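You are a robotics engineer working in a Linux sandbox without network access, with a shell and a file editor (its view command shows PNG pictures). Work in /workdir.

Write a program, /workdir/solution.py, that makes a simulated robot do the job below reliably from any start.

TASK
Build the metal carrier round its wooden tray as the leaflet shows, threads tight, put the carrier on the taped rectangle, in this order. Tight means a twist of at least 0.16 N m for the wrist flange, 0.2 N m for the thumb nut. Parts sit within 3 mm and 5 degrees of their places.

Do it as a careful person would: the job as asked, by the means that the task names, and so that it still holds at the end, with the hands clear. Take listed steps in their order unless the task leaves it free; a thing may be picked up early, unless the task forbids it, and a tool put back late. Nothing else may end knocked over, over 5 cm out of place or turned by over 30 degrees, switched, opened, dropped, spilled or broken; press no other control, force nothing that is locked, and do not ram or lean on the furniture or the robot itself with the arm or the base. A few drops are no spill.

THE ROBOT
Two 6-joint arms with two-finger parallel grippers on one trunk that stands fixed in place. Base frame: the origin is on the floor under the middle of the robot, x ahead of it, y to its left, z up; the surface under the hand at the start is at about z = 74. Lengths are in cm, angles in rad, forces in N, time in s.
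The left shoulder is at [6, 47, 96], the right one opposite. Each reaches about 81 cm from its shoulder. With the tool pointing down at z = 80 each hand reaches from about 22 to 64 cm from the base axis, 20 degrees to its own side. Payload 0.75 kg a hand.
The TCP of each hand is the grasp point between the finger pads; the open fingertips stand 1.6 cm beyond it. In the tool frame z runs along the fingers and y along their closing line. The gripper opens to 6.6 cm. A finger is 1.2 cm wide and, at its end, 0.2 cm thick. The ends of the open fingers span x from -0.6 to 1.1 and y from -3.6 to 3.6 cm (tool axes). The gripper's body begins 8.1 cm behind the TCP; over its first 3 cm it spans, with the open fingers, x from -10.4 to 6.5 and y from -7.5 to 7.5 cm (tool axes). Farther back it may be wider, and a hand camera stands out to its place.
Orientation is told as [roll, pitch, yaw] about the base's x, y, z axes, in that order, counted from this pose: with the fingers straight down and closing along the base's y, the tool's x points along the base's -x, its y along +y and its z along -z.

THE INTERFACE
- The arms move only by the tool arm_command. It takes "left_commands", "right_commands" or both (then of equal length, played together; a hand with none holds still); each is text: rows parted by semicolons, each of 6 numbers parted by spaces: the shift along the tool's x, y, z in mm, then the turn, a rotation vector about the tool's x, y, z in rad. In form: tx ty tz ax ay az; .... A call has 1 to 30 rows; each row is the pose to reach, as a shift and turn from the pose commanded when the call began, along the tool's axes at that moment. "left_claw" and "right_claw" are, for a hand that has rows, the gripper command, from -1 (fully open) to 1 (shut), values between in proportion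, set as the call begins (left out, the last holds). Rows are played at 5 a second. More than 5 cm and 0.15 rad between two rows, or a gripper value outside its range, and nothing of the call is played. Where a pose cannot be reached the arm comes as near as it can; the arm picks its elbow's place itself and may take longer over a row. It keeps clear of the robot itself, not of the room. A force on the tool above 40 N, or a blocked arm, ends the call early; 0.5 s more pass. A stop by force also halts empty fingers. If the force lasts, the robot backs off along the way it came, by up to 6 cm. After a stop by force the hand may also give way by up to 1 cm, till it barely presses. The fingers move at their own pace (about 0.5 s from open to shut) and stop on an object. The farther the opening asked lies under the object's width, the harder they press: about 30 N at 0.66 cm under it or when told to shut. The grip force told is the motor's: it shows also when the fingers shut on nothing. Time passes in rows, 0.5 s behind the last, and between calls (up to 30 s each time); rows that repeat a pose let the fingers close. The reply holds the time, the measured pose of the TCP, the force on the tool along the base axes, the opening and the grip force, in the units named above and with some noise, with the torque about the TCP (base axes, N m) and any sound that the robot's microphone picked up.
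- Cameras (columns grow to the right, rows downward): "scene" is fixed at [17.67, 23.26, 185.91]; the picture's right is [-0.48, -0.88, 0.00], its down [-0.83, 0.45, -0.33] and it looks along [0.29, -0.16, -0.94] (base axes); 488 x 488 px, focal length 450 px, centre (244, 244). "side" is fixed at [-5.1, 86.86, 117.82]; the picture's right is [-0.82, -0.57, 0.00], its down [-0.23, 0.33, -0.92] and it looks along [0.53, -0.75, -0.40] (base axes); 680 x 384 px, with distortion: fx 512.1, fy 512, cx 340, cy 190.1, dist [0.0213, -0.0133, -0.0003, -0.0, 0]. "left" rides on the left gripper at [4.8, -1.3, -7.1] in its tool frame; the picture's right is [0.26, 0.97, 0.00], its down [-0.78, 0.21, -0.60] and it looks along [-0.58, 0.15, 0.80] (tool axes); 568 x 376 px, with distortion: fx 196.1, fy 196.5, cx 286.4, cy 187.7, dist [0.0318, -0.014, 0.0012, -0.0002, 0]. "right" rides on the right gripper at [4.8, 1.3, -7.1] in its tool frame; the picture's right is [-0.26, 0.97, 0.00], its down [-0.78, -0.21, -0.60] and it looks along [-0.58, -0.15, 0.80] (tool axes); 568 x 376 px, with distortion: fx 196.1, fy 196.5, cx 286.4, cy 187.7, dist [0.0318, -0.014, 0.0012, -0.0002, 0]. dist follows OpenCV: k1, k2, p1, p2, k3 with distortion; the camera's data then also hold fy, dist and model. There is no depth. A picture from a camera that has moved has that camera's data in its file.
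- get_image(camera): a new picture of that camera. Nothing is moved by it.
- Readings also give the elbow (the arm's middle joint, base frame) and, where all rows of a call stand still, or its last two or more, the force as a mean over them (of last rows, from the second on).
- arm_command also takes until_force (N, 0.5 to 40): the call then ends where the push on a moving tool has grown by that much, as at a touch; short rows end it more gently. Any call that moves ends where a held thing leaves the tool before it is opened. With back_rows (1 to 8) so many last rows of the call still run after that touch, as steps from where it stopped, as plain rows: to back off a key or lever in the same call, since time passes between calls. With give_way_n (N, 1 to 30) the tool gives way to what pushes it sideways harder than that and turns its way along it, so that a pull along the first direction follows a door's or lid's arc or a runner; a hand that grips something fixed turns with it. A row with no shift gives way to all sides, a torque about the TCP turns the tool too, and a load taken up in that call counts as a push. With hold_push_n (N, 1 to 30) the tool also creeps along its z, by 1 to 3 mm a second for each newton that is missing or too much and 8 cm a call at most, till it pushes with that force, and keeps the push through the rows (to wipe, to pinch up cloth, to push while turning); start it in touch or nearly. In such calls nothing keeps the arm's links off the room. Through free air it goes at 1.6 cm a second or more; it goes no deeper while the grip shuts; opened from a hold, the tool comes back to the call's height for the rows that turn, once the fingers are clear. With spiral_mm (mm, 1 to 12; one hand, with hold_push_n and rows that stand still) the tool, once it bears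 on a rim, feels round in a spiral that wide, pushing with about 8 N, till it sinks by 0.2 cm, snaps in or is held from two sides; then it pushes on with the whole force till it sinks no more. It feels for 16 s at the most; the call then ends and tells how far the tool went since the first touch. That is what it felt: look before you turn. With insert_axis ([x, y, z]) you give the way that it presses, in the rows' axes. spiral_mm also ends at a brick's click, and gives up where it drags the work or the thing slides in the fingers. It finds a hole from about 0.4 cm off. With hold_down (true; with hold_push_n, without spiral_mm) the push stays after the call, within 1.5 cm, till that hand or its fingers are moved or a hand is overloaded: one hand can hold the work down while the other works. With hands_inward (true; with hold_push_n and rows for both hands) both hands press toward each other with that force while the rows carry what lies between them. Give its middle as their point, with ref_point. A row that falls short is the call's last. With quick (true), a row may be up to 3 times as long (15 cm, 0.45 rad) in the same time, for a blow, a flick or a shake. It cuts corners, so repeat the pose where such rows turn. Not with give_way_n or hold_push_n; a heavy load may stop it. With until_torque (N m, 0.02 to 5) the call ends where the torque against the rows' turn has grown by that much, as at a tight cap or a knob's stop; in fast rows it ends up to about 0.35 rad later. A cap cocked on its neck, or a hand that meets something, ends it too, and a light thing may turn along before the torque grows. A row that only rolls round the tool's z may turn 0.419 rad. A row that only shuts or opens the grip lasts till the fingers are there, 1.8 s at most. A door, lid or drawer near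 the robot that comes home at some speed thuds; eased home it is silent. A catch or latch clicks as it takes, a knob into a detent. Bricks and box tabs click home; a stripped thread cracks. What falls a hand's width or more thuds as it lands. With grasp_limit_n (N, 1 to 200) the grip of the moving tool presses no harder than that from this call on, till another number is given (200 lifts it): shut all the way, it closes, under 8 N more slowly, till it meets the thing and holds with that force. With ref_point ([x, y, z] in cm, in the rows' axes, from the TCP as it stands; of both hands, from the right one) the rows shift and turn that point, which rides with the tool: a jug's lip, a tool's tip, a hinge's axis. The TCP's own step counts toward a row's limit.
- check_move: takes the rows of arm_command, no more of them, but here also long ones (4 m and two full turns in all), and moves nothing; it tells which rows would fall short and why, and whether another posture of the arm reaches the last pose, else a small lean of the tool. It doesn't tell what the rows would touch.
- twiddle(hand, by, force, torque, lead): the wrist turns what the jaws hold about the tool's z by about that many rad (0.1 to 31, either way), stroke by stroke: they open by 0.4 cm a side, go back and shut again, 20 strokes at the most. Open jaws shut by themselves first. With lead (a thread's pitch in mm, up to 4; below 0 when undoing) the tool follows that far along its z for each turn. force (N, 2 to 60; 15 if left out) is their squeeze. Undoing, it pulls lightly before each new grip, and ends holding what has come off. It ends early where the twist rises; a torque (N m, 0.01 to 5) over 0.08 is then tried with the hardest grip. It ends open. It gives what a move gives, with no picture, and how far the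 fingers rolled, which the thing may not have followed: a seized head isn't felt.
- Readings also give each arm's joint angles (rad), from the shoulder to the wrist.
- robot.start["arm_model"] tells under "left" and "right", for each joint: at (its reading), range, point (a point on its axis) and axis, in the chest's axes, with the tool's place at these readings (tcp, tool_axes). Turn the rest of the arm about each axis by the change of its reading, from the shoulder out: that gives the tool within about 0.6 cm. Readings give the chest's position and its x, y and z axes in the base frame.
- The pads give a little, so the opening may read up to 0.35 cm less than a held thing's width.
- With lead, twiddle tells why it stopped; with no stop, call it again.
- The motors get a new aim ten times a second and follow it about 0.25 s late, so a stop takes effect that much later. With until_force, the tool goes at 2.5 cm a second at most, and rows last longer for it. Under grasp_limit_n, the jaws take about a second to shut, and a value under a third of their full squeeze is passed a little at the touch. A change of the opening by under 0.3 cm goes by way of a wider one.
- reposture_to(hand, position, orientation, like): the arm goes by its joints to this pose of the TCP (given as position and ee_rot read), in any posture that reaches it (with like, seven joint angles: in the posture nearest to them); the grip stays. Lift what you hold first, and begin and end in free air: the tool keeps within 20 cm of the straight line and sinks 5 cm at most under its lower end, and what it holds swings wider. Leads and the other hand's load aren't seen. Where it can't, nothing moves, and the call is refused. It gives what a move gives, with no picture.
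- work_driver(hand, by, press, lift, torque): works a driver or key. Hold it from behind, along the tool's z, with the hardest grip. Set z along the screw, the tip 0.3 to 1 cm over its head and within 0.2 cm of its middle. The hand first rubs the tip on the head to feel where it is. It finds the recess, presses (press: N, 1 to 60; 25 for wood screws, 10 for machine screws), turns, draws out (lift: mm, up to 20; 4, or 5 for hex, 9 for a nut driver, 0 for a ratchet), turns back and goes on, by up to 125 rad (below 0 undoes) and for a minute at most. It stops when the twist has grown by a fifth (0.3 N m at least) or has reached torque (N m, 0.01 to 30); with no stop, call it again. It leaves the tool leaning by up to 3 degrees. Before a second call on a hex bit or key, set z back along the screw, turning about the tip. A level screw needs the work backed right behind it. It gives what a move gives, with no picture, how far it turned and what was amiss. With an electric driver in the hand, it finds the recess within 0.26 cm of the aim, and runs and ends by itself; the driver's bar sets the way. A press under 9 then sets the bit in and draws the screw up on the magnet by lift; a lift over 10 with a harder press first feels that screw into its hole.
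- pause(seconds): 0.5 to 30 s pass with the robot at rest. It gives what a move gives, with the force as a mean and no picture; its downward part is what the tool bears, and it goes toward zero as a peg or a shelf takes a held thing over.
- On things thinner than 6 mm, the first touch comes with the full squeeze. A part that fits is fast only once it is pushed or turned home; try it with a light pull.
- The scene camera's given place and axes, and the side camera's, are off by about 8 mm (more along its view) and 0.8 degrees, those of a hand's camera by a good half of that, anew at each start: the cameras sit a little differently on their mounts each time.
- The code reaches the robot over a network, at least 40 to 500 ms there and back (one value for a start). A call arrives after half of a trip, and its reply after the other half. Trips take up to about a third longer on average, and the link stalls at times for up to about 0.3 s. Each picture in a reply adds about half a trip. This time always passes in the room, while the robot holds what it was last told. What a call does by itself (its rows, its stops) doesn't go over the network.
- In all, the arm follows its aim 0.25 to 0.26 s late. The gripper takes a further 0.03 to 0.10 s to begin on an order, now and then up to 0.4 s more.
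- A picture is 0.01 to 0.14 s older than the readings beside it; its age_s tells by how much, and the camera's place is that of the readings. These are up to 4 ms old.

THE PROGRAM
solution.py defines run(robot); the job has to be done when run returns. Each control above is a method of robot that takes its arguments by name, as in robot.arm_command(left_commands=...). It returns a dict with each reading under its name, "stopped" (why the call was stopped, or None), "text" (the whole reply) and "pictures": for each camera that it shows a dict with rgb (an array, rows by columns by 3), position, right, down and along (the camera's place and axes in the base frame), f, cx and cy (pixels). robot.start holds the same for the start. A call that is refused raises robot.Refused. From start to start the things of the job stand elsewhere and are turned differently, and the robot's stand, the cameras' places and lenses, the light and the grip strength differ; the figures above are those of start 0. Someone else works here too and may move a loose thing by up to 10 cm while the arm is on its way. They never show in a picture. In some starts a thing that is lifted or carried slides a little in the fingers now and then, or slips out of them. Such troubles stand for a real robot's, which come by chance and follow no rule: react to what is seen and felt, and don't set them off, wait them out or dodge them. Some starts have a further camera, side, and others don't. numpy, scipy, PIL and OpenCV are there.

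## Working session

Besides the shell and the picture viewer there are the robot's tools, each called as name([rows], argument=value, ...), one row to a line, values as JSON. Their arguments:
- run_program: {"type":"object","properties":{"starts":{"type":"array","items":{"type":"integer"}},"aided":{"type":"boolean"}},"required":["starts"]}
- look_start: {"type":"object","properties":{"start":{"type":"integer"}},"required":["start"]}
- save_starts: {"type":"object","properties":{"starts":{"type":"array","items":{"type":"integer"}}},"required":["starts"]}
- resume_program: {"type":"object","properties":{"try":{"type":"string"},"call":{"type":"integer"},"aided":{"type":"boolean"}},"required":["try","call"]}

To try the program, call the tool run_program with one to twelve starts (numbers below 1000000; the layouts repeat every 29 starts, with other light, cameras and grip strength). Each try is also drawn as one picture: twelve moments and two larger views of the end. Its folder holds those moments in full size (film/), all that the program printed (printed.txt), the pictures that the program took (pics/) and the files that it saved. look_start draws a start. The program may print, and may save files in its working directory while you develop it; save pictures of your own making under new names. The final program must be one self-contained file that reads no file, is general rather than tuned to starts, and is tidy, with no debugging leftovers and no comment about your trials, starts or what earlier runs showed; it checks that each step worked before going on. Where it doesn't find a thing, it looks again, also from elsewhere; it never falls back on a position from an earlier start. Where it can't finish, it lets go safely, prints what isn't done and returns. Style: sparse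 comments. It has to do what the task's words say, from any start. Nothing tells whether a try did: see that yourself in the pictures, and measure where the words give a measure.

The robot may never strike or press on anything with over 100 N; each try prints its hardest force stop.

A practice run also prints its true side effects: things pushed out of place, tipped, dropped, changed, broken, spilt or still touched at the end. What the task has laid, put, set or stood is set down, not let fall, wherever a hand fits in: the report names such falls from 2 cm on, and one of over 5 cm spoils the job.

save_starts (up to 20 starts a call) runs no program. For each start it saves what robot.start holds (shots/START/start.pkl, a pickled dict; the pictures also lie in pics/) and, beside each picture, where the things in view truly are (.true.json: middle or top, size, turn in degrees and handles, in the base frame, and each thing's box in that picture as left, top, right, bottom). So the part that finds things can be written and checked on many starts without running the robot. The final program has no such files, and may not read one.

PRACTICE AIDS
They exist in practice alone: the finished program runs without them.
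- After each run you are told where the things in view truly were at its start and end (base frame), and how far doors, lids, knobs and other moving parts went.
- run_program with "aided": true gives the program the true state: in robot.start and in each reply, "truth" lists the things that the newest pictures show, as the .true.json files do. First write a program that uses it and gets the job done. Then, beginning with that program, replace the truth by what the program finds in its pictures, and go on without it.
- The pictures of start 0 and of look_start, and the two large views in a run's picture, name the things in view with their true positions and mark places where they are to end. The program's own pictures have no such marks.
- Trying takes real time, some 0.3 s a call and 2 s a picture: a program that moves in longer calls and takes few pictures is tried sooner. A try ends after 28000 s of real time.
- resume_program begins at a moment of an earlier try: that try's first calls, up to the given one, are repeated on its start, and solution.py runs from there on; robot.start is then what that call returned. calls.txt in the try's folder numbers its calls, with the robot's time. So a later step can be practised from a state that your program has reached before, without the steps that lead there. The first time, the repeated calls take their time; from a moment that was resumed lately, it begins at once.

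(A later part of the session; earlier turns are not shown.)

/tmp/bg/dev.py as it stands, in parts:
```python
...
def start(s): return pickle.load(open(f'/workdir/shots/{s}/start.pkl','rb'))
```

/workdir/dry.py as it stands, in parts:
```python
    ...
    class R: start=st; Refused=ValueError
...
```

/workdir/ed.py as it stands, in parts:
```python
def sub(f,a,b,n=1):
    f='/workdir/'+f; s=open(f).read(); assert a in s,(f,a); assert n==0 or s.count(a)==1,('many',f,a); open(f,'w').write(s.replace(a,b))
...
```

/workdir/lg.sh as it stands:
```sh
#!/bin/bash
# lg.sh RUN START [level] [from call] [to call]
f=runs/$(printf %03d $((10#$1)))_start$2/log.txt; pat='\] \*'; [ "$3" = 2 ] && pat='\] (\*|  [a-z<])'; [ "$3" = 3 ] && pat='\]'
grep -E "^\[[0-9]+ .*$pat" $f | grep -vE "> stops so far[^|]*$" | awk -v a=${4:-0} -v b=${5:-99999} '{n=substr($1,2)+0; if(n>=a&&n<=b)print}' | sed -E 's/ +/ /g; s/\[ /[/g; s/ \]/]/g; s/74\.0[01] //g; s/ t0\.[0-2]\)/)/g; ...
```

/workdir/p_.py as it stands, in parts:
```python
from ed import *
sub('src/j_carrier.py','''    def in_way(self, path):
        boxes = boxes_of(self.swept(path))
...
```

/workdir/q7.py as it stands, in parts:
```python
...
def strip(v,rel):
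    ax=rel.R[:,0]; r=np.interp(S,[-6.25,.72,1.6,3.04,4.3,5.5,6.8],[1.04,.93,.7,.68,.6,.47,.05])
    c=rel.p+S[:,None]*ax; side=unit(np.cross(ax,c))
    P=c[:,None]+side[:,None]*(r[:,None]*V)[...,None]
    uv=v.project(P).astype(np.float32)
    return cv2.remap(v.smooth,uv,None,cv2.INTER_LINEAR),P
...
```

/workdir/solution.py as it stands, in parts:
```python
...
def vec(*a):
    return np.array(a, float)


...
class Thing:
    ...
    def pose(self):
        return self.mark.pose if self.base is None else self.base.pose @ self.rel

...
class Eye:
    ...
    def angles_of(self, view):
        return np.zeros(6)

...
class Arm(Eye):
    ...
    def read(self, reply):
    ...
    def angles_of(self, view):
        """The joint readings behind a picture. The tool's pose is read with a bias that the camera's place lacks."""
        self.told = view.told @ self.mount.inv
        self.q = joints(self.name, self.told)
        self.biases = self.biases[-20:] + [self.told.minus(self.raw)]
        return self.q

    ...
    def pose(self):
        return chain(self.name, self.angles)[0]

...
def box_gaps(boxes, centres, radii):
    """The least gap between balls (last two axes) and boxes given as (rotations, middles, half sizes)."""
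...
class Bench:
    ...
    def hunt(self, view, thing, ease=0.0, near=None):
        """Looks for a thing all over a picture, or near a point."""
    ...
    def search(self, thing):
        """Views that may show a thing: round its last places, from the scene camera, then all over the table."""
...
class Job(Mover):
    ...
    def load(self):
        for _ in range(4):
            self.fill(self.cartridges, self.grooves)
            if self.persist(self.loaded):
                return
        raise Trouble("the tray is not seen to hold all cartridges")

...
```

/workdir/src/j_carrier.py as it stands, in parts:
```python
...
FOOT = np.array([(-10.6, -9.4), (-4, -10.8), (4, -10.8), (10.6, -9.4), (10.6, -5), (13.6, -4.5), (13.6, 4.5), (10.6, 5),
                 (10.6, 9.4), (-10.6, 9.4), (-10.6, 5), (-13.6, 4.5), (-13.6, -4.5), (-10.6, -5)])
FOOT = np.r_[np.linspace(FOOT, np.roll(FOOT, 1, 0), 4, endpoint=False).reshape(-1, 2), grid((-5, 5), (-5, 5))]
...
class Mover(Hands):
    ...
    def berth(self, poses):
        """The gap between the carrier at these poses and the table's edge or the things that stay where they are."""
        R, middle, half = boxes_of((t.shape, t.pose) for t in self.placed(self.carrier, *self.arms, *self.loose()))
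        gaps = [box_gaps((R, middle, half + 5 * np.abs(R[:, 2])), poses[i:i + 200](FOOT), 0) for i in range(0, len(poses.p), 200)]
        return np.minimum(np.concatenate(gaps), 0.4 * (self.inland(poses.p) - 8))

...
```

```bash
cd /workdir && grep -n "stopped in\|force of\|blocked" runs/021_start49/log.txt | cut -c1-220; W=150 ./lg.sh 021 49 1 | grep -A1 "take right head" | cut -c1-150; echo; W=150 ./lg.sh 021 41 2 730 850 | grep -v "roll\|aligned" | cut -c1-150 | head -48; echo; W=150 ./lg.sh 021 61 3 574 590 | cut -c1-170; grep -h "\* wrench" runs/021_start*/log.txt | sed 's/.*wrench //; s/T\[.*//' | tr '\n' ';' | cut -c1-2500
```

```text
490:[369 592s p116]   <arm_command> stops so far: 1, the hardest at 40 N | stopped in row 8 (right hand): the force on the tool passed its limit at 40 N (the readings are from after the stop); the commanded pose is now t
494:[371 594s p117]   <arm_command> stops so far: 2, the hardest at 40 N | stopped in row 5 (right hand): the force on the tool passed its limit at 40 N (the readings are from after the stop); the commanded pose is now t
495:[372 596s p117]   <arm_command> stops so far: 3, the hardest at 40 N | stopped in row 5 (right hand): the force on the tool passed its limit at 40 N (the readings are from after the stop); the commanded pose is now t
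497:[374 600s p117]   <arm_command> stops so far: 4, the hardest at 40 N | stopped in row 4 (right hand): the force on the tool passed its limit at 40 N (the readings are from after the stop); the commanded pose is now t
904:[614 1009s p164]   <arm_command> stops so far: 4, the hardest at 40 N | stopped in row 14 (left hand): the torque grew by the amount asked; the commanded pose is now the measured one
953:[648 1066s p167]   <arm_command> stops so far: 4, the hardest at 40 N | stopped in row 5 (left hand): the torque grew by the amount asked; the commanded pose is now the measured one
981:[667 1092s p168]   <arm_command> stops so far: 4, the hardest at 40 N | stopped in row 5 (left hand): the held thing left the tool; the commanded pose is now the measured one
1194:[788 1294s p189]   <arm_command> stops so far: 4, the hardest at 40 N | stopped in row 15 (left hand): the torque grew by the amount asked; the commanded pose is now the measured one
[355 564s p115] * take right head (72.76 -27.72 y16.0) lean-45 skew0 cost14.5
[387 640s p119] * set_down head (32.50 -3.00 y105.0) -> (33.20 -3.06 74.06 y105.0)

[744 1319s p192] * wrench nut [0.24 0.25 0.33] True T[9.76 0.05 16.9] y-18 t0 H17.7 t0
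[764 1349s p194] * wrench nut [0.19 0.21 0.26] True T[9.7 0.07 16.9] y-20 t0 H17.7 t0
[765 1349s p195] * STEP 8 the flange
[765 1349s p195] * take left flange (61.31 16.53 y0.3) lean-30 skew0 cost0.8
[780 1370s p197] taken w4.03 F[2. -3. -8.] inhand [0.04 0. 0.17] T[-6.12 24.26 5.6] y76 t0
[788 1382s p199] * set_down flange (52.00 19.00 y-90.0) -> (52.68 18.92 y-90.0)
[788 1382s p199] * take left flange (52.68 18.92 y-90.0) lean0 skew0 cost0.4
[795 1394s p201] taken w3.86 F[6. -3. -7.] inhand [-0.08 0. -0.13] T[-6.22 15.58 5.8] y-13 t1
[797 1399s p202] * TROUBLE the head is not where it should be measure<sight<align<aim<insert<lodge<lodge2<install<persist
[802 1414s p204] sight flange [-0.21 -0.16 3.67|0.2 -0.3 0.0] w3.86 F[12. -11. 2.] T[-0.36 -0.07 24.2] y-40 t1
[804 1416s p205] sight flange [-0.23 -0.02 2.19|0.4 -0.2 0.0] w3.86 F[2. -1. 4.] T[-0.29 0.05 22.8] y-40 t1
[810 1424s p205] dipped [0.03 0.14 1.14|-0.5 -0.4 -0.0] w3.86 F[-6. 5. 4.] T[-0.05 0.32 21.8] y-39 t1
[813 1434s p205] feel [0.03 0.20 1.15|1.0 -0.2 -0.0] -> [0.01 0.22 1.12|1.1 -0.1 -0.0] w3.86 F[0. -1. 12.]
[814 1435s p205] lower False calls 4 [0.02 0.25 1.12|1.0 -0.5 0.0] w3.86 F[2. -2. 20.] T[-0.05 0.32 21.8] y-39 t1
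[816 1437s p206] sight flange [0.13 0.39 2.34|1.1 -0.9 0.0] w3.84 F[0. 0. -8.] T[0.02 0.44 22.9] y-39 t2
[818 1441s p206] dipped [-0.04 -0.01 0.66|-1.0 0.1 -0.0] w3.84 F[-8. 7. -2.] T[-0.1 0.1 21.3] y-39 t2
[819 1442s p206] lower True calls 1 [0.00 -0.02 0.49|0.1 -0.0 -0.0] w3.84 F[11. -11. 4.] T[0.1 0.15 21.1] y-39 t0
[820 1442s p207] sight flange [0.07 0.02 0.47|-0.3 0.1 0.0] w3.84 F[11. -11. 4.] T[0.1 0.15 21.1] y-39 t0
[824 1448s p208] * installed flange [0.13 -0.04 0.40|-0.2 0.1 0.0] T[0.02 0.03 21.1] y-39 t0

[574 1024s p150] * wrench nut [0. 0.21 0.3] False T[-9.66 -0.07 16.9] y91 t0 H17.7 t0
[576 1026s p151] 150 left carrier sh0.37 ti0.48 pa0.07 off3.2 d [-0.66 0.15 0.02] [0. 0. 2.1]
[576 1026s p151] 150 left carrier sh0.53 ti1.00 pa0.11 off1.7 d [-0.75 0.97 -0.17] [0.1 -0.5 2.6]
[576 1026s p151] 150 left head sh0.45 ti0.59 pa0.31 off4.2 d [-0.2 0.05 -0.01] [0.6 0.4 0.8]
[576 1026s p151] 150 left head sh0.42 ti0.74 pa0.31 off2.9 d [-0.32 0.04 0.32] [1. 0.5 0.7]
[576 1026s p151] 150 left nut sh0.35 ti0.53 pa1.00 off2.8 d [0.14 0.4 0.21] [-0. 0. 0.1]
[576 1026s p151] 150 left nut sh0.97 ti0.76 pa1.00 off4.2 d [-1.22 1.18 0.02] [0. 0. 0.]
[578 1029s p152] 151 left carrier sh0.69 ti1.00 pa0.07 off1.3 d [-0.22 0.17 -0.02] [-0. -0. 0.8]
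[578 1029s p152] 151 left head sh0.80 ti0.77 pa0.33 off2.7 d [-0.04 0.04 0.03] [0.4 0. 0.8]
[578 1029s p152] 151 left nut sh0.93 ti0.83 pa0.95 off1.5 d [0.18 -0.13 -0.1] [-0. 0. 0.]
[582 1033s p152] settle False 3 [0.25 -0.15 0.46|-0.7 -0.7 -0.1]
[584 1038s p152] * TROUBLE the fingers do not get round the nut come_to<poise<wrench<tighten<persist
[587 1041s p153] 152 left carrier sh0.89 ti1.00 pa0.06 off1.2 d [-0.03 -0.17 -0.] [-0. 0. 1.1]
[587 1041s p153] 152 left head sh0.88 ti0.88 pa0.30 off2.0 d [0.03 0.09 -0.03] [-0.5 -0.6 0.5]
[587 1041s p153] 152 left nut sh0.92 ti0.80 pa0.93 off0.3 d [-0.01 -0.05 0.] [-0. -0. 0.]
[589 1044s p153] settle True 1 [0.04 0.00 0.10|-0.2 0.4 -0.1]
nut [0.2  0.22 0.29] True ;nut [0.15 0.16 0.21] True ;nut [0.16 0.2  0.25] True ;nut [0.09 0.13 0.28] True ;nut [0.19 0.21 0.21] True ;nut [0.07 0.18 0.19] True ;flange [0.   0.28 0.29] True ;nut [0.23 0.24 0.26] True ;nut [0.28 0.28 0.31] True ;nut [0.1  0.1  0.11] False ;nut [0.24 0.25 0.33] True ;nut [0.19 0.21 0.26] True ;flange [0.25 0.3  0.42] True ;nut [0.28 0.29 0.37] True ;nut [0.08 0.08 0.09] False ;nut [0.23 0.25 0.28] False ;nut [0.18 0.31 0.34] True ;flange [0.29 0.43 0.45] True ;nut [0.16 0.2  0.25] False ;nut [0.23 0.32 0.39] True ;nut [0.12 0.13 0.13] False ;nut [0.26 0.32 0.32] True ;flange [0.28 0.28 0.31] True ;nut [0.   0.14 0.19] False ;nut [0.19 0.25 0.38] True ;nut [0.17 0.22 0.27] True ;nut [0.2  0.25 0.28] True ;flange [0.   0.28 0.57] True ;nut [0.29 0.3  0.36] True ;nut [0.23 0.25 0.33] True ;nut [0.09 0.11 0.33] True ;flange [0.   0.31 0.38] True ;nut [0.25 0.34 0.39] True ;nut [0.26 0.34 0.34] True ;flange [0.27 0.29 0.32] True ;nut [0.   0.21 0.3 ] False ;nut [0.24 0.3  0.32] True ;nut [0.24 0.28 0.29] True ;nut [0.17 0.28 0.3 ] True ;flange [0.23 0.26 0.3 ] True ;nut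 [0.26 0.3  0.36] True ;nut [0.25 0.29 0.33] True ;flange [0.   0.27 0.33] True ;nut [0.23 0.27 0.33] True ;nut [0.21 0.29 0.31] True ;nut [0.28 0.33 0.33] True ;flange [0.   0.28 0.31] True ;nut [0.2  0.21 0.27] True ;nut [0.17 0.19 0.23] True ;nut [0.19 0.19 0.22] False ;nut [0.1  0.22 0.27] True ;nut [0.17 0.21 0.26] True ;nut [0.19 0.24 0.26] True ;nut [0.13 0.19 0.23] True ;flange [0.19 0.27 0.29] True ;
```

```bash
cd /workdir && sed -n 1,30p src/a_geom.py; python build.py; grep -n "#" solution.py | grep -v "# -----" | cut -c1-170; awk 'length>130' solution.py | wc -l; python - <<'EOF'
import ast,re,collections
s=open('/workdir/solution.py').read(); T=ast.parse(s)
names=collections.Counter(re.findall(r'[A-Za-z_]\w*',s))
for n in ast.walk(T):
    if isinstance(n,(ast.FunctionDef,ast.ClassDef)) and names[n.name]<2: print('unused',n.name)
    if isinstance(n,ast.Name) and isinstance(n.ctx,ast.Store) and names[n.id]<2: print('unused var',n.id,n.lineno)
    if isinstance(n,(ast.Import,ast.ImportFrom)):
        for a in n.names:
            if names[a.asname or a.name]<2: print('unused import',a.name)
print([ (i+1,l.strip()[:80]) for i,l in enumerate(s.split('\n')) if re.search(r'print\(|open\(|truth|pickle|trial|debug',l)])
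EOF
```

```text
"""Builds the cartridge carrier as its leaflet shows and puts it on the taped rectangle."""
import contextlib
import copy
import functools
import itertools

import cv2
import numpy as np
from scipy.ndimage import grey_dilation
from scipy.optimize import linear_sum_assignment
from scipy.sparse.csgraph import dijkstra
from scipy.spatial import ConvexHull
from scipy.spatial.transform import Rotation

TABLE = 74.0
I3 = np.eye(3)
EX, EY, EZ = I3
DOWN = np.diag([-1.0, 1.0, -1.0])
PI = np.pi
norm = np.linalg.norm
rng = np.random.default_rng(0)


class Trouble(Exception):
    """A step did not work out."""


class Lost(Trouble):
    """There is no use in trying again."""

3002 lines
1557:        enough = 0.68 if thing is self.tray and thing.mark and thing.last is None else 0.55  # its grooves look alike
1
unused __matmul__
unused __call__
[(3001, 'print("Not done: " + "; ".join(job.undone) if job.undone else "The carrier is bu')]
```

```bash
cd /workdir && awk 'length>130 {print FILENAME": "FNR": "$0}' src/*.py; python - <<'EOF'
from ed import *
sub('src/j_carrier.py','''        gaps = [box_gaps((R, middle, half + 5 * np.abs(R[:, 2])), poses[i:i + 200](FOOT), 0) for i in range(0, len(poses.p), 200)]
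''','''        boxes = R, middle, half + 5 * np.abs(R[:, 2])
        gaps = [box_gaps(boxes, poses[i:i + 200](FOOT), 0) for i in range(0, len(poses.p), 200)]
''')
EOF
python build.py; awk 'length>130' solution.py; python dry.py 23 4 | cut -c1-200; python build.py; rm -rf src_024; cp -r src src_024; cp solution.py final_024.py; tail -14 solution.py
```

```text
src/d_vision.py: 130:     at = uv[:, None, None] + s[:, None, None] * n[:, None, None] + vec(-1.5, 0, 1.5)[:, None] * (n[:, ::-1] * (1, -1))[:, None, None]
3003 lines
    at = uv[:, None, None] + s[:, None, None] * n[:, None, None] + vec(-1.5, 0, 1.5)[:, None] * (n[:, ::-1] * (1, -1))[:, None, None]
4 cpu 11 t 681 maxs 58.2 | L:tray(0) | L:carr(1) | S2(44,26,-91) L:cart(0) L:cart(0) L:cart/-15(0) L:cart(0) L:cart(0) | L:plat/15(1) L:plat/45(5) | L:head/15(0) | L:nut/-30(1) L:nut(0) R:nut/-15(0) L
23 cpu 17 t 771 maxs 58.6 | L:tray/15(0) | L:plat/45s-18e2(12) | R:carr/15(1) | S2(40,15,-117) L:cart(0) L:cart(0) L:cart/-15(0) L:cart(0) L:cart(0) | L:plat/30(4) L:plat/30s-18e2(11) | R:head(0) L:he
3003 lines
                ("the carrier onto the rectangle", lambda: self.persist(self.deliver))]


def run(robot):
    job = Job(robot)
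    steps = job.steps()
    for i, (_, step) in enumerate(steps):
        try:
            step()
        except (Trouble, robot.Refused) as trouble:
            job.undone += [f"{', '.join(name for name, _ in steps[i:])} ({trouble})"]
            break
    job.withdraw()
    print("Not done: " + "; ".join(job.undone) if job.undone else "The carrier is built and stands on the rectangle.")
```

```bash
cd /workdir && sed -n 126,133p src/d_vision.py && python - <<'EOF'
from ed import *
sub('src/d_vision.py','''    at = uv[:, None, None] + s[:, None, None] * n[:, None, None] + vec(-1.5, 0, 1.5)[:, None] * (n[:, ::-1] * (1, -1))[:, None, None]
''','''    beside = vec(-1.5, 0, 1.5)[:, None] * (n[:, ::-1] * (1, -1))[:, None, None]
    at = uv[:, None, None] + s[:, None, None] * n[:, None, None] + beside
''')
EOF
grep -c "beside" src/d_vision.py; python build.py; rm -rf src_024; cp -r src src_024; cp solution.py final_024.py; python - <<'EOF'
import runpy,pickle
G=runpy.run_path('/workdir/solution.py')
class R: start=pickle.load(open('/workdir/shots/3/start.pkl','rb')); Refused=ValueError
J=G['Job'](R()); v=G['View'](R.start['pictures']['scene']); v.eye=J.scene; v.q=J.scene.angles_of(v)
print(J.hunt(v,J.tape),J.hunt(v,J.carrier),J.tape.pose.p)
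EOF
```

```text
    """Soft matches to the picture's edges: residuals in pixels, weights, slopes, and the share matched."""
    P, uv, n, w = normals(view, E, rel)
    reach = int(2.5 * sigma + 2)
    s = np.arange(-reach, reach + 0.01, 0.5)
    at = uv[:, None, None] + s[:, None, None] * n[:, None, None] + vec(-1.5, 0, 1.5)[:, None] * (n[:, ::-1] * (1, -1))[:, None, None]
    at = at.reshape(len(E), -1, 2).astype(np.float32)
    F = cv2.remap(view.feat, at, None, cv2.INTER_LINEAR, borderMode=cv2.BORDER_REPLICATE)
    F = F.reshape(len(E), len(s), 3, 3).mean(2)
2
3004 lines
True True [ 41.78090683 -38.80111524  74.00002502]
```

run_program(starts=[100,101,102,103,104,105,106,107,108,109,110,111])

```text
start 100: the program ran to its end; ended at 1692 s after 942 calls; force stops 0; side effects: none; picture: runs/024_start100/film.png
truly, at the start (base frame, cm): carrier middle [52.2, -4.2, 82.9], turned -3.0 degrees; short wooden tray middle [38.9, 18.1, 75.1], turned -84.0 degrees; inert cartridge middle [33.7, 37.3, 75.4], turned -2.0 degrees; inert cartridge middle [37.1, 37.0, 75.4], turned -2.0 degrees; inert cartridge middle [40.5, 36.7, 75.4], turned -2.0 degrees; inert cartridge middle [43.9, 36.4, 75.4], turned -2.0 degrees; inert cartridge middle [47.2, 36.1, 75.4], turned -2.0 degrees; pierced side plate middle [54.1, 33.3, 82.5], turned -1.0 degrees; pierced side plate middle [59.1, 33.2, 82.5], turned -1.0 degrees; air cylinder head middle [41.3, -42.4, 76.3], turned 10.0 degrees; thumb nut middle [39.2, -20.0, 74.7], turned 86.0 degrees; thumb nut middle [40.4, -27.1, 74.7], turned 159.0 degrees; wrist flange middle [60.2, 12.4, 75.8], turned 161.0 degrees; blue air coupler middle [60.8, 19.6, 75.4], turned 31.0 degrees; blue air coupler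 middle [75.6, 32.6, 75.4], turned 108.0 degrees; taped rectangle top [42.5, -38.5, 74.0], turned -90.0 degrees
truly, at the end (base frame, cm): carrier middle [42.5, -38.6, 82.9], turned 90.0 degrees; short wooden tray middle [41.7, -38.4, 75.5], turned -90.0 degrees; inert cartridge middle [41.9, -38.3, 75.7], turned -178.0 degrees; inert cartridge middle [45.1, -38.2, 75.7], turned 1.0 degrees; inert cartridge middle [48.4, -38.2, 75.7], turned -176.0 degrees; inert cartridge middle [38.5, -38.4, 75.7], turned 4.0 degrees; inert cartridge middle [35.0, -38.4, 75.7], turned -172.0 degrees; pierced side plate middle [41.9, -46.6, 81.9], turned -90.0 degrees; pierced side plate middle [41.8, -30.4, 81.9], turned 90.0 degrees; air cylinder head middle [41.8, -38.6, 91.7], turned -90.0 degrees; thumb nut middle [41.9, -48.3, 90.9], turned 62.0 degrees; thumb nut middle [41.8, -28.9, 90.9], turned -6.0 degrees; wrist flange middle [41.8, -38.6, 94.6], turned 173.0 degrees; blue air coupler middle [41.8, -44.1, 94.1], turned -44.0 degrees; blue air coupler middle [41.8, -33.1, 94.1], turned -22.0 degrees; taped rectangle top [42.5, -38.5, 74.0], turned -90.0 degrees
The carrier is built and stands on the rectangle.

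start 101: the program ran to its end; ended at 1503 s after 837 calls; force stops 0; side effects: fr air0 is still touched; picture: runs/024_start101/film.png
truly, at the start (base frame, cm): carrier middle [41.3, -8.9, 82.9], turned -86.0 degrees; short wooden tray middle [38.1, 16.0, 75.1], turned -102.0 degrees; inert cartridge middle [25.9, 41.5, 75.4], turned 0.0 degrees; inert cartridge middle [29.3, 41.4, 75.4], turned 0.0 degrees; inert cartridge middle [32.7, 41.2, 75.4], turned 0.0 degrees; inert cartridge middle [36.1, 41.0, 75.4], turned 0.0 degrees; inert cartridge middle [39.5, 40.8, 75.4], turned 0.0 degrees; pierced side plate middle [54.6, 30.6, 82.5], turned 10.0 degrees; pierced side plate middle [59.5, 31.4, 82.5], turned 10.0 degrees; air cylinder head middle [37.5, -40.1, 76.3], turned -121.0 degrees; thumb nut middle [26.0, -16.0, 74.7], turned 126.0 degrees; thumb nut middle [60.3, -20.7, 74.7], turned -138.0 degrees; wrist flange middle [53.2, 12.2, 75.8], turned -168.0 degrees; blue air coupler middle [53.1, 41.6, 75.4], turned 54.0 degrees; blue air coupler middle [59.4, 18.5, 75.4], turned -178.0 degrees; taped rectangle top [37.5, -38.5, 74.0], turned -90.0 degrees
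truly, at the end (base frame, cm): carrier middle [34.3, 18.5, 82.9], turned -109.0 degrees; short wooden tray middle [35.0, 18.1, 75.5], turned -109.0 degrees; inert cartridge middle [28.6, 20.3, 75.7], turned -15.0 degrees; inert cartridge middle [35.2, 17.9, 75.7], turned 156.0 degrees; inert cartridge middle [41.2, 15.9, 75.7], turned -16.0 degrees; inert cartridge middle [38.1, 17.0, 75.7], turned 163.0 degrees; inert cartridge middle [31.8, 19.2, 75.7], turned 163.0 degrees; pierced side plate middle [37.5, 25.9, 81.9], turned -109.0 degrees; pierced side plate middle [32.3, 10.6, 81.9], turned 71.0 degrees; air cylinder head middle [34.9, 18.2, 91.7], turned 71.0 degrees; thumb nut middle [38.1, 27.5, 90.9], turned -44.0 degrees; thumb nut middle [31.8, 9.1, 90.9], turned -115.0 degrees; wrist flange middle [34.9, 18.2, 94.6], turned 170.0 degrees; blue air coupler middle [29.3, 59.5, 104.8], turned 5.0 degrees; blue air coupler middle [59.4, 18.5, 75.4], turned -178.0 degrees; taped rectangle top [37.5, -38.5, 74.0], turned -90.0 degrees
Not done: the couplers, the carrier onto the rectangle (there is no place to put the coupler down)

start 102: the program ran to its end; ended at 2234 s after 1123 calls; force stops 0; side effects: none; picture: runs/024_start102/film.png
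truly, at the start (base frame, cm): carrier middle [56.9, -16.5, 82.9], turned -79.0 degrees; short wooden tray middle [45.7, 7.8, 75.1], turned -91.0 degrees; inert cartridge middle [33.4, 30.2, 75.4], turned 3.0 degrees; inert cartridge middle [36.8, 30.2, 75.4], turned 3.0 degrees; inert cartridge middle [40.2, 30.2, 75.4], turned 3.0 degrees; inert cartridge middle [43.6, 30.2, 75.4], turned 3.0 degrees; inert cartridge middle [47.0, 30.3, 75.4], turned 3.0 degrees; pierced side plate middle [54.6, 24.6, 82.5], turned 8.0 degrees; pierced side plate middle [59.5, 25.3, 82.5], turned 8.0 degrees; air cylinder head middle [42.0, -47.5, 76.3], turned 66.0 degrees; thumb nut middle [31.9, -25.6, 74.7], turned -74.0 degrees; thumb nut middle [30.0, -35.6, 74.7], turned -160.0 degrees; wrist flange middle [36.7, -14.9, 75.8], turned -108.0 degrees; blue air coupler middle [68.6, 11.5, 75.4], turned -117.0 degrees; blue air coupler middle [61.4, 38.6, 75.4], turned -166.0 degrees; taped rectangle top [42.5, -43.5, 74.0], turned -90.0 degrees
truly, at the end (base frame, cm): carrier middle [42.5, -43.3, 82.9], turned 90.0 degrees; short wooden tray middle [41.7, -43.3, 75.5], turned 90.0 degrees; inert cartridge middle [34.6, -43.1, 75.7], turned -3.0 degrees; inert cartridge middle [38.3, -43.2, 75.7], turned 2.0 degrees; inert cartridge middle [45.2, -43.1, 75.7], turned 1.0 degrees; inert cartridge middle [41.4, -43.2, 75.7], turned -5.0 degrees; inert cartridge middle [48.4, -43.4, 75.7], turned -166.0 degrees; pierced side plate middle [41.8, -51.3, 81.9], turned 90.0 degrees; pierced side plate middle [41.9, -35.2, 81.9], turned 90.0 degrees; air cylinder head middle [41.9, -43.3, 91.7], turned -90.0 degrees; thumb nut middle [41.8, -53.0, 90.9], turned 153.0 degrees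; thumb nut middle [41.9, -33.6, 90.9], turned 2.0 degrees; wrist flange middle [41.9, -43.3, 94.6], turned -26.0 degrees; blue air coupler middle [41.9, -37.8, 94.1], turned -114.0 degrees; blue air coupler middle [41.9, -48.8, 94.1], turned -52.0 degrees; taped rectangle top [42.5, -43.5, 74.0], turned -90.0 degrees
The carrier is built and stands on the rectangle.

start 103: the program ran to its end; ended at 1732 s after 948 calls; force stops 0; side effects: none; picture: runs/024_start103/film.png
truly, at the start (base frame, cm): carrier middle [38.3, -15.9, 82.9], turned -93.0 degrees; short wooden tray middle [36.6, 15.7, 75.1], turned -87.0 degrees; inert cartridge middle [28.9, 41.7, 75.4], turned -7.0 degrees; inert cartridge middle [32.2, 41.1, 75.4], turned -7.0 degrees; inert cartridge middle [35.6, 40.5, 75.4], turned -7.0 degrees; inert cartridge middle [38.9, 40.0, 75.4], turned -7.0 degrees; inert cartridge middle [42.3, 39.4, 75.4], turned -7.0 degrees; pierced side plate middle [52.4, 34.5, 82.5], turned -16.0 degrees; pierced side plate middle [57.2, 33.1, 82.5], turned -16.0 degrees; air cylinder head middle [58.0, -25.7, 76.3], turned -79.0 degrees; thumb nut middle [23.5, -13.7, 74.7], turned 89.0 degrees; thumb nut middle [56.0, 1.1, 74.7], turned 41.0 degrees; wrist flange middle [57.8, 14.4, 75.8], turned -133.0 degrees; blue air coupler middle [70.0, 28.9, 75.4], turned 0.0 degrees; blue air coupler middle [59.7, -11.1, 75.4], turned -150.0 degrees; taped rectangle top [37.5, -38.5, 74.0], turned -90.0 degrees
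truly, at the end (base frame, cm): carrier middle [37.4, -38.4, 82.9], turned -90.0 degrees; short wooden tray middle [38.2, -38.3, 75.5], turned -90.0 degrees; inert cartridge middle [38.2, -38.4, 75.7], turned 0.0 degrees; inert cartridge middle [31.5, -38.4, 75.7], turned 4.0 degrees; inert cartridge middle [45.1, -38.2, 75.7], turned 111.0 degrees; inert cartridge middle [41.7, -38.5, 75.7], turned -179.0 degrees; inert cartridge middle [34.9, -38.4, 75.7], turned -180.0 degrees; pierced side plate middle [38.1, -30.3, 81.9], turned -90.0 degrees; pierced side plate middle [38.1, -46.5, 81.9], turned 90.0 degrees; air cylinder head middle [38.1, -38.5, 91.7], turned -90.0 degrees; thumb nut middle [38.1, -48.1, 90.9], turned -83.0 degrees; thumb nut middle [38.0, -28.7, 90.9], turned -92.0 degrees; wrist flange middle [38.1, -38.5, 94.6], turned 50.0 degrees; blue air coupler middle [38.0, -33.0, 94.1], turned -141.0 degrees; blue air coupler middle [38.1, -44.0, 94.1], turned 174.0 degrees; taped rectangle top [37.5, -38.5, 74.0], turned -90.0 degrees
The carrier is built and stands on the rectangle.

start 104: the program ran to its end; ended at 1530 s after 755 calls; force stops 0; side effects: none; picture: runs/024_start104/film.png
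truly, at the start (base frame, cm): carrier middle [40.4, 4.6, 82.9], turned 21.0 degrees; short wooden tray middle [39.3, 30.7, 75.1], turned -86.0 degrees; inert cartridge middle [33.6, 49.7, 75.4], turned 4.0 degrees; inert cartridge middle [37.0, 49.8, 75.4], turned 4.0 degrees; inert cartridge middle [40.4, 49.9, 75.4], turned 4.0 degrees; inert cartridge middle [43.8, 49.9, 75.4], turned 4.0 degrees; inert cartridge middle [47.2, 50.0, 75.4], turned 4.0 degrees; pierced side plate middle [66.2, 38.9, 82.5], turned 32.0 degrees; pierced side plate middle [70.5, 41.6, 82.5], turned 32.0 degrees; air cylinder head middle [61.4, -28.2, 76.3], turned -64.0 degrees; thumb nut middle [56.6, 30.4, 74.7], turned 121.0 degrees; thumb nut middle [50.1, -14.9, 74.7], turned 126.0 degrees; wrist flange middle [66.9, 12.3, 75.8], turned 165.0 degrees; blue air coupler middle [61.1, 18.1, 75.4], turned -138.0 degrees; blue air coupler middle [61.3, 24.1, 75.4], turned -167.0 degrees; taped rectangle top [42.5, -28.5, 74.0], turned -90.0 degrees
truly, at the end (base frame, cm): carrier middle [43.2, 23.9, 82.9], turned 76.0 degrees; short wooden tray middle [42.4, 23.9, 75.5], turned 76.0 degrees; inert cartridge middle [42.1, 24.1, 75.7], turned -16.0 degrees; inert cartridge middle [48.9, 22.5, 75.7], turned 173.0 degrees; inert cartridge middle [45.7, 23.2, 75.7], turned -10.0 degrees; inert cartridge middle [35.9, 25.7, 75.7], turned 168.0 degrees; inert cartridge middle [38.9, 24.8, 75.7], turned -12.0 degrees; pierced side plate middle [40.7, 16.2, 81.9], turned 76.0 degrees; pierced side plate middle [44.5, 31.9, 81.9], turned 76.0 degrees; air cylinder head middle [42.5, 24.0, 91.7], turned 77.0 degrees; thumb nut middle [40.3, 14.6, 90.9], turned -122.0 degrees; thumb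 nut middle [44.9, 33.5, 90.9], turned 0.0 degrees; wrist flange middle [67.0, 12.3, 75.8], turned 167.0 degrees; blue air coupler middle [61.1, 18.1, 75.4], turned -138.0 degrees; blue air coupler middle [61.3, 24.1, 75.4], turned -167.0 degrees; taped rectangle top [42.5, -28.5, 74.0], turned -90.0 degrees
Not done: the flange, the couplers, the carrier onto the rectangle (the fingers do not get round the flange)

start 105: the program ran to its end; ended at 1479 s after 814 calls; force stops 0; side effects: none; picture: runs/024_start105/film.png
truly, at the start (base frame, cm): carrier middle [52.9, -6.2, 82.9], turned 13.0 degrees; short wooden tray middle [46.6, 20.7, 75.1], turned -81.0 degrees; inert cartridge middle [33.0, 38.6, 75.4], turned 4.0 degrees; inert cartridge middle [36.4, 38.7, 75.4], turned 4.0 degrees; inert cartridge middle [39.8, 38.8, 75.4], turned 4.0 degrees; inert cartridge middle [43.2, 38.9, 75.4], turned 4.0 degrees; inert cartridge middle [46.6, 39.0, 75.4], turned 4.0 degrees; pierced side plate middle [62.2, 27.9, 82.5], turned 18.0 degrees; pierced side plate middle [67.0, 29.4, 82.5], turned 18.0 degrees; air cylinder head middle [62.9, -41.4, 76.3], turned -120.0 degrees; thumb nut middle [32.3, -8.8, 74.7], turned 113.0 degrees; thumb nut middle [52.7, -24.5, 74.7], turned -96.0 degrees; wrist flange middle [64.7, 11.4, 75.8], turned 25.0 degrees; blue air coupler middle [53.4, 37.0, 75.4], turned 147.0 degrees; blue air coupler middle [30.8, 4.4, 75.4], turned -128.0 degrees; taped rectangle top [42.5, -38.5, 74.0], turned -90.0 degrees
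truly, at the end (base frame, cm): carrier middle [42.5, -38.2, 82.9], turned 90.0 degrees; short wooden tray middle [41.8, -38.1, 75.5], turned -90.0 degrees; inert cartridge middle [41.6, -37.9, 75.7], turned -5.0 degrees; inert cartridge middle [35.2, -37.9, 75.7], turned -178.0 degrees; inert cartridge middle [45.3, -37.9, 75.7], turned 4.0 degrees; inert cartridge middle [38.4, -37.9, 75.7], turned 1.0 degrees; inert cartridge middle [48.8, -38.0, 75.7], turned -179.0 degrees; pierced side plate middle [41.9, -46.3, 81.9], turned 90.0 degrees; pierced side plate middle [41.8, -30.1, 81.9], turned 90.0 degrees; air cylinder head middle [41.8, -38.2, 91.7], turned -90.0 degrees; thumb nut middle [41.8, -47.9, 90.9], turned -144.0 degrees; thumb nut middle [41.8, -28.5, 90.9], turned 104.0 degrees; wrist flange middle [41.8, -38.2, 94.6], turned 122.0 degrees; blue air coupler middle [41.8, -43.7, 94.1], turned 116.0 degrees; blue air coupler middle [41.9, -32.7, 94.1], turned 26.0 degrees; taped rectangle top [42.5, -38.5, 74.0], turned -90.0 degrees
The carrier is built and stands on the rectangle.

start 106: the program ran to its end; ended at 2014 s after 1110 calls; force stops 0; side effects: none; picture: runs/024_start106/film.png
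truly, at the start (base frame, cm): carrier middle [44.9, -38.9, 82.9], turned -10.0 degrees; short wooden tray middle [40.5, 13.5, 75.1], turned -93.0 degrees; inert cartridge middle [33.3, 35.9, 75.4], turned -18.0 degrees; inert cartridge middle [36.5, 34.7, 75.4], turned -18.0 degrees; inert cartridge middle [39.7, 33.5, 75.4], turned -18.0 degrees; inert cartridge middle [42.9, 32.3, 75.4], turned -18.0 degrees; inert cartridge middle [46.1, 31.1, 75.4], turned -18.0 degrees; pierced side plate middle [57.8, 17.7, 82.5], turned -19.0 degrees; pierced side plate middle [62.5, 16.0, 82.5], turned -19.0 degrees; air cylinder head middle [72.6, -50.4, 76.3], turned 60.0 degrees; thumb nut middle [41.7, -7.7, 74.7], turned 36.0 degrees; thumb nut middle [58.0, -23.6, 74.7], turned 0.0 degrees; wrist flange middle [35.9, -1.0, 75.8], turned -46.0 degrees; blue air coupler middle [52.3, -20.6, 75.4], turned -43.0 degrees; blue air coupler middle [51.7, 2.7, 75.4], turned 101.0 degrees; taped rectangle top [42.5, -43.5, 74.0], turned -90.0 degrees
truly, at the end (base frame, cm): carrier middle [42.7, -43.4, 82.9], turned 90.0 degrees; short wooden tray middle [42.0, -43.2, 75.5], turned -90.0 degrees; inert cartridge middle [35.4, -43.0, 75.7], turned -178.0 degrees; inert cartridge middle [45.6, -43.1, 75.7], turned 0.0 degrees; inert cartridge middle [48.9, -43.1, 75.7], turned -179.0 degrees; inert cartridge middle [38.8, -43.1, 75.7], turned 2.0 degrees; inert cartridge middle [42.3, -43.1, 75.7], turned -178.0 degrees; pierced side plate middle [42.0, -51.5, 81.9], turned 90.0 degrees; pierced side plate middle [42.1, -35.3, 81.9], turned 90.0 degrees; air cylinder head middle [42.0, -43.4, 91.7], turned 89.0 degrees; thumb nut middle [42.0, -33.7, 90.9], turned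 38.0 degrees; thumb nut middle [42.0, -53.1, 90.9], turned 88.0 degrees; wrist flange middle [42.0, -43.4, 94.6], turned -51.0 degrees; blue air coupler middle [42.0, -48.9, 94.1], turned -111.0 degrees; blue air coupler middle [42.1, -37.9, 94.1], turned -111.0 degrees; taped rectangle top [42.5, -43.5, 74.0], turned -90.0 degrees
The carrier is built and stands on the rectangle.

start 107: the program ran to its end; ended at 303 s after 152 calls; force stops 0; side effects: none; picture: runs/024_start107/film.png
truly, at the start (base frame, cm): carrier middle [43.3, -3.5, 82.9], turned -87.0 degrees; short wooden tray middle [39.5, 24.4, 75.1], turned -99.0 degrees; inert cartridge middle [34.2, 47.9, 75.4], turned -21.0 degrees; inert cartridge middle [37.3, 46.6, 75.4], turned -21.0 degrees; inert cartridge middle [40.4, 45.2, 75.4], turned -21.0 degrees; inert cartridge middle [43.5, 43.8, 75.4], turned -21.0 degrees; inert cartridge middle [46.6, 42.4, 75.4], turned -21.0 degrees; pierced side plate middle [59.3, 36.1, 82.5], turned 17.0 degrees; pierced side plate middle [64.1, 37.5, 82.5], turned 17.0 degrees; air cylinder head middle [72.5, -28.6, 76.3], turned 15.0 degrees; thumb nut middle [28.5, 6.6, 74.7], turned 24.0 degrees; thumb nut middle [55.0, -31.1, 74.7], turned 146.0 degrees; wrist flange middle [61.6, 11.3, 75.8], turned -103.0 degrees; blue air coupler middle [61.9, 25.7, 75.4], turned 107.0 degrees; blue air coupler middle [59.6, 6.1, 75.4], turned -148.0 degrees; taped rectangle top [42.5, -33.5, 74.0], turned -90.0 degrees
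truly, at the end (base frame, cm): carrier middle [40.7, 19.2, 82.9], turned -100.0 degrees; short wooden tray middle [41.4, 19.0, 75.5], turned 80.0 degrees; inert cartridge middle [34.2, 47.9, 75.4], turned -21.0 degrees; inert cartridge middle [37.3, 46.5, 75.4], turned -21.0 degrees; inert cartridge middle [35.0, 20.1, 75.7], turned -7.0 degrees; inert cartridge middle [43.5, 43.8, 75.4], turned -21.0 degrees; inert cartridge middle [46.6, 42.4, 75.4], turned -21.0 degrees; pierced side plate middle [59.3, 36.1, 82.5], turned 17.0 degrees; pierced side plate middle [64.1, 37.5, 82.5], turned 17.0 degrees; air cylinder head middle [72.5, -28.6, 76.3], turned 15.0 degrees; thumb nut middle [52.6, 32.0, 74.7], turned -125.0 degrees; thumb nut middle [55.0, -31.1, 74.7], turned 146.0 degrees; wrist flange middle [61.6, 11.3, 75.8], turned -103.0 degrees; blue air coupler middle [61.9, 25.7, 75.4], turned 107.0 degrees; blue air coupler middle [59.6, 6.1, 75.4], turned -148.0 degrees; taped rectangle top [42.5, -33.5, 74.0], turned -90.0 degrees
Not done: the cartridges, the side plates, the head, the thumb nuts, the flange, the couplers, the carrier onto the rectangle (the cartridge cannot be brought to its place)

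start 108: the program ran to its end; ended at 1796 s after 841 calls; force stops 0; side effects: none; picture: runs/024_start108/film.png
truly, at the start (base frame, cm): carrier middle [53.0, -15.1, 82.9], turned 92.0 degrees; short wooden tray middle [38.4, 13.6, 75.1], turned -82.0 degrees; inert cartridge middle [32.6, 33.6, 75.4], turned -3.0 degrees; inert cartridge middle [36.0, 33.2, 75.4], turned -3.0 degrees; inert cartridge middle [39.4, 32.8, 75.4], turned -3.0 degrees; inert cartridge middle [42.8, 32.5, 75.4], turned -3.0 degrees; inert cartridge middle [46.2, 32.1, 75.4], turned -3.0 degrees; pierced side plate middle [54.1, 26.3, 82.5], turned 3.0 degrees; pierced side plate middle [59.1, 26.6, 82.5], turned 3.0 degrees; air cylinder head middle [59.8, -45.8, 76.3], turned -96.0 degrees; thumb nut middle [41.0, -42.1, 74.7], turned -53.0 degrees; thumb nut middle [32.7, -12.3, 74.7], turned 26.0 degrees; wrist flange middle [60.2, 6.3, 75.8], turned -75.0 degrees; blue air coupler middle [70.9, 29.4, 75.4], turned 161.0 degrees; blue air coupler middle [66.1, 9.2, 75.4], turned -139.0 degrees; taped rectangle top [42.5, -43.5, 74.0], turned -90.0 degrees
truly, at the end (base frame, cm): carrier middle [42.6, -43.6, 82.9], turned -90.0 degrees; short wooden tray middle [43.5, -43.4, 75.5], turned -90.0 degrees; inert cartridge middle [50.2, -43.2, 75.7], turned 7.0 degrees; inert cartridge middle [43.3, -43.2, 75.7], turned 3.0 degrees; inert cartridge middle [40.4, -43.2, 75.7], turned 180.0 degrees; inert cartridge middle [47.2, -43.2, 75.7], turned -180.0 degrees; inert cartridge middle [36.4, -43.3, 75.7], turned 1.0 degrees; pierced side plate middle [43.2, -35.5, 81.9], turned 90.0 degrees; pierced side plate middle [43.4, -51.7, 81.9],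 turned 90.0 degrees; air cylinder head middle [43.4, -43.5, 91.7], turned -90.0 degrees; thumb nut middle [43.4, -53.3, 90.9], turned 105.0 degrees; thumb nut middle [43.3, -33.9, 90.9], turned 106.0 degrees; wrist flange middle [43.4, -43.5, 94.6], turned -132.0 degrees; blue air coupler middle [43.4, -49.0, 94.1], turned -25.0 degrees; blue air coupler middle [43.3, -38.0, 94.1], turned 41.0 degrees; taped rectangle top [42.5, -43.5, 74.0], turned -90.0 degrees
The carrier is built and stands on the rectangle.

start 109: the program ran to its end; ended at 2504 s after 1447 calls; force stops 0; side effects: none; picture: runs/024_start109/film.png
truly, at the start (base frame, cm): carrier middle [44.2, 4.0, 82.9], turned 99.0 degrees; short wooden tray middle [45.4, 29.6, 75.1], turned -88.0 degrees; inert cartridge middle [35.0, 50.2, 75.4], turned -10.0 degrees; inert cartridge middle [38.3, 49.5, 75.4], turned -10.0 degrees; inert cartridge middle [41.6, 48.7, 75.4], turned -10.0 degrees; inert cartridge middle [44.9, 48.0, 75.4], turned -10.0 degrees; inert cartridge middle [48.2, 47.2, 75.4], turned -10.0 degrees; pierced side plate middle [63.4, 42.3, 82.5], turned 16.0 degrees; pierced side plate middle [68.2, 43.7, 82.5], turned 16.0 degrees; air cylinder head middle [65.1, -33.2, 76.3], turned 11.0 degrees; thumb nut middle [29.6, -15.6, 74.7], turned 115.0 degrees; thumb nut middle [53.8, -23.0, 74.7], turned 138.0 degrees; wrist flange middle [64.5, 30.2, 75.8], turned 142.0 degrees; blue air coupler middle [64.3, 9.8, 75.4], turned -179.0 degrees; blue air coupler middle [67.4, 24.1, 75.4], turned 65.0 degrees; taped rectangle top [42.5, -28.5, 74.0], turned -90.0 degrees
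truly, at the end (base frame, cm): carrier middle [42.3, -28.5, 82.9], turned 90.0 degrees; short wooden tray middle [41.5, -28.4, 75.5], turned 90.0 degrees; inert cartridge middle [41.4, -28.5, 75.7], turned -177.0 degrees; inert cartridge middle [48.3, -28.2, 75.7], turned -177.0 degrees; inert cartridge middle [45.1, -28.3, 75.7], turned 3.0 degrees; inert cartridge middle [38.1, -28.3, 75.7], turned 3.0 degrees; inert cartridge middle [34.6, -28.3, 75.7], turned -176.0 degrees; pierced side plate middle [41.7, -36.6, 81.9], turned 90.0 degrees; pierced side plate middle [41.5, -20.4, 81.9], turned 90.0 degrees; air cylinder head middle [41.7, -28.5, 91.7], turned -89.0 degrees; thumb nut middle [41.7, -38.2, 90.9], turned 15.0 degrees; thumb nut middle [41.5, -18.8, 90.9], turned -24.0 degrees; wrist flange middle [41.7, -28.5, 94.6], turned 141.0 degrees; blue air coupler middle [41.7, -34.0, 94.1], turned 12.0 degrees; blue air coupler middle [41.6, -23.0, 94.1], turned -68.0 degrees; taped rectangle top [42.5, -28.5, 74.0], turned -90.0 degrees
The carrier is built and stands on the rectangle.

start 110: the program ran to its end; ended at 2093 s after 1094 calls; force stops 0; side effects: none; picture: runs/024_start110/film.png
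truly, at the start (base frame, cm): carrier middle [45.6, -6.2, 82.9], turned -89.0 degrees; short wooden tray middle [37.9, 18.7, 75.1], turned -80.0 degrees; inert cartridge middle [31.3, 37.4, 75.4], turned 9.0 degrees; inert cartridge middle [34.7, 37.8, 75.4], turned 9.0 degrees; inert cartridge middle [38.1, 38.1, 75.4], turned 9.0 degrees; inert cartridge middle [41.5, 38.5, 75.4], turned 9.0 degrees; inert cartridge middle [44.9, 38.8, 75.4], turned 9.0 degrees; pierced side plate middle [60.4, 20.3, 82.5], turned -18.0 degrees; pierced side plate middle [65.1, 18.7, 82.5], turned -18.0 degrees; air cylinder head middle [47.3, -38.9, 76.3], turned -106.0 degrees; thumb nut middle [30.7, -18.5, 74.7], turned -150.0 degrees; thumb nut middle [32.3, -32.8, 74.7], turned 5.0 degrees; wrist flange middle [63.6, -20.2, 75.8], turned -66.0 degrees; blue air coupler middle [60.9, -10.2, 75.4], turned 149.0 degrees; blue air coupler middle [64.7, 43.0, 75.4], turned 82.0 degrees; taped rectangle top [42.5, -38.5, 74.0], turned -90.0 degrees
truly, at the end (base frame, cm): carrier middle [42.4, -38.6, 82.9], turned -90.0 degrees; short wooden tray middle [43.2, -38.5, 75.5], turned 90.0 degrees; inert cartridge middle [43.2, -38.3, 75.7], turned 2.0 degrees; inert cartridge middle [36.4, -38.2, 75.7], turned 1.0 degrees; inert cartridge middle [50.2, -38.4, 75.7], turned 176.0 degrees; inert cartridge middle [46.9, -38.5, 75.7], turned 180.0 degrees; inert cartridge middle [39.9, -38.4, 75.7], turned -178.0 degrees; pierced side plate middle [43.1, -30.5, 81.9], turned 90.0 degrees; pierced side plate middle [43.1, -46.7, 81.9], turned 90.0 degrees; air cylinder head middle [43.0, -38.6, 91.7], turned -90.0 degrees; thumb nut middle [43.1, -28.9, 90.9], turned -145.0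 degrees; thumb nut middle [43.0, -48.3, 90.9], turned -122.0 degrees; wrist flange middle [43.0, -38.6, 94.6], turned -46.0 degrees; blue air coupler middle [43.0, -44.1, 94.1], turned 110.0 degrees; blue air coupler middle [43.0, -33.1, 94.1], turned 102.0 degrees; taped rectangle top [42.5, -38.5, 74.0], turned -90.0 degrees
The carrier is built and stands on the rectangle.

start 111: the program ran to its end; ended at 1866 s after 1022 calls; force stops 0; side effects: none; picture: runs/024_start111/film.png
truly, at the start (base frame, cm): carrier middle [45.2, -6.5, 82.9], turned -88.0 degrees; short wooden tray middle [39.5, 17.7, 75.1], turned -86.0 degrees; inert cartridge middle [31.6, 35.6, 75.4], turned 14.0 degrees; inert cartridge middle [34.9, 36.3, 75.4], turned 14.0 degrees; inert cartridge middle [38.3, 36.9, 75.4], turned 14.0 degrees; inert cartridge middle [41.6, 37.6, 75.4], turned 14.0 degrees; inert cartridge middle [44.9, 38.2, 75.4], turned 14.0 degrees; pierced side plate middle [58.6, 34.5, 82.5], turned 5.0 degrees; pierced side plate middle [63.6, 35.0, 82.5], turned 5.0 degrees; air cylinder head middle [64.0, -49.6, 76.3], turned 127.0 degrees; thumb nut middle [29.9, -2.1, 74.7], turned -30.0 degrees; thumb nut middle [60.7, -29.4, 74.7], turned -174.0 degrees; wrist flange middle [64.2, -11.6, 75.8], turned -119.0 degrees; blue air coupler middle [66.8, 16.5, 75.4], turned -71.0 degrees; blue air coupler middle [58.5, 5.2, 75.4], turned -63.0 degrees; taped rectangle top [42.5, -38.5, 74.0], turned -90.0 degrees
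truly, at the end (base frame, cm): carrier middle [42.5, -38.6, 82.9], turned -90.0 degrees; short wooden tray middle [43.4, -38.4, 75.5], turned -90.0 degrees; inert cartridge middle [43.2, -38.2, 75.7], turned 3.0 degrees; inert cartridge middle [50.2, -38.3, 75.7], turned 14.0 degrees; inert cartridge middle [36.3, -38.2, 75.7], turned 0.0 degrees; inert cartridge middle [40.0, -38.2, 75.7], turned -179.0 degrees; inert cartridge middle [46.7, -38.3, 75.7], turned -178.0 degrees; pierced side plate middle [43.3, -30.4, 81.9], turned 90.0 degrees; pierced side plate middle [43.3, -46.6, 81.9], turned 90.0 degrees; air cylinder head middle [43.3, -38.6, 91.7], turned 90.0 degrees; thumb nut middle [43.2, -28.9, 90.9], turned -39.0 degrees; thumb nut middle [43.3, -48.3, 90.9], turned 34.0 degrees; wrist flange middle [43.3, -38.6, 94.6], turned -157.0 degrees; blue air coupler middle [43.3, -44.1, 94.1], turned -13.0 degrees; blue air coupler middle [43.3, -33.1, 94.1], turned 18.0 degrees; taped rectangle top [42.5, -38.5, 74.0], turned -90.0 degrees
The carrier is built and stands on the rectangle.
```

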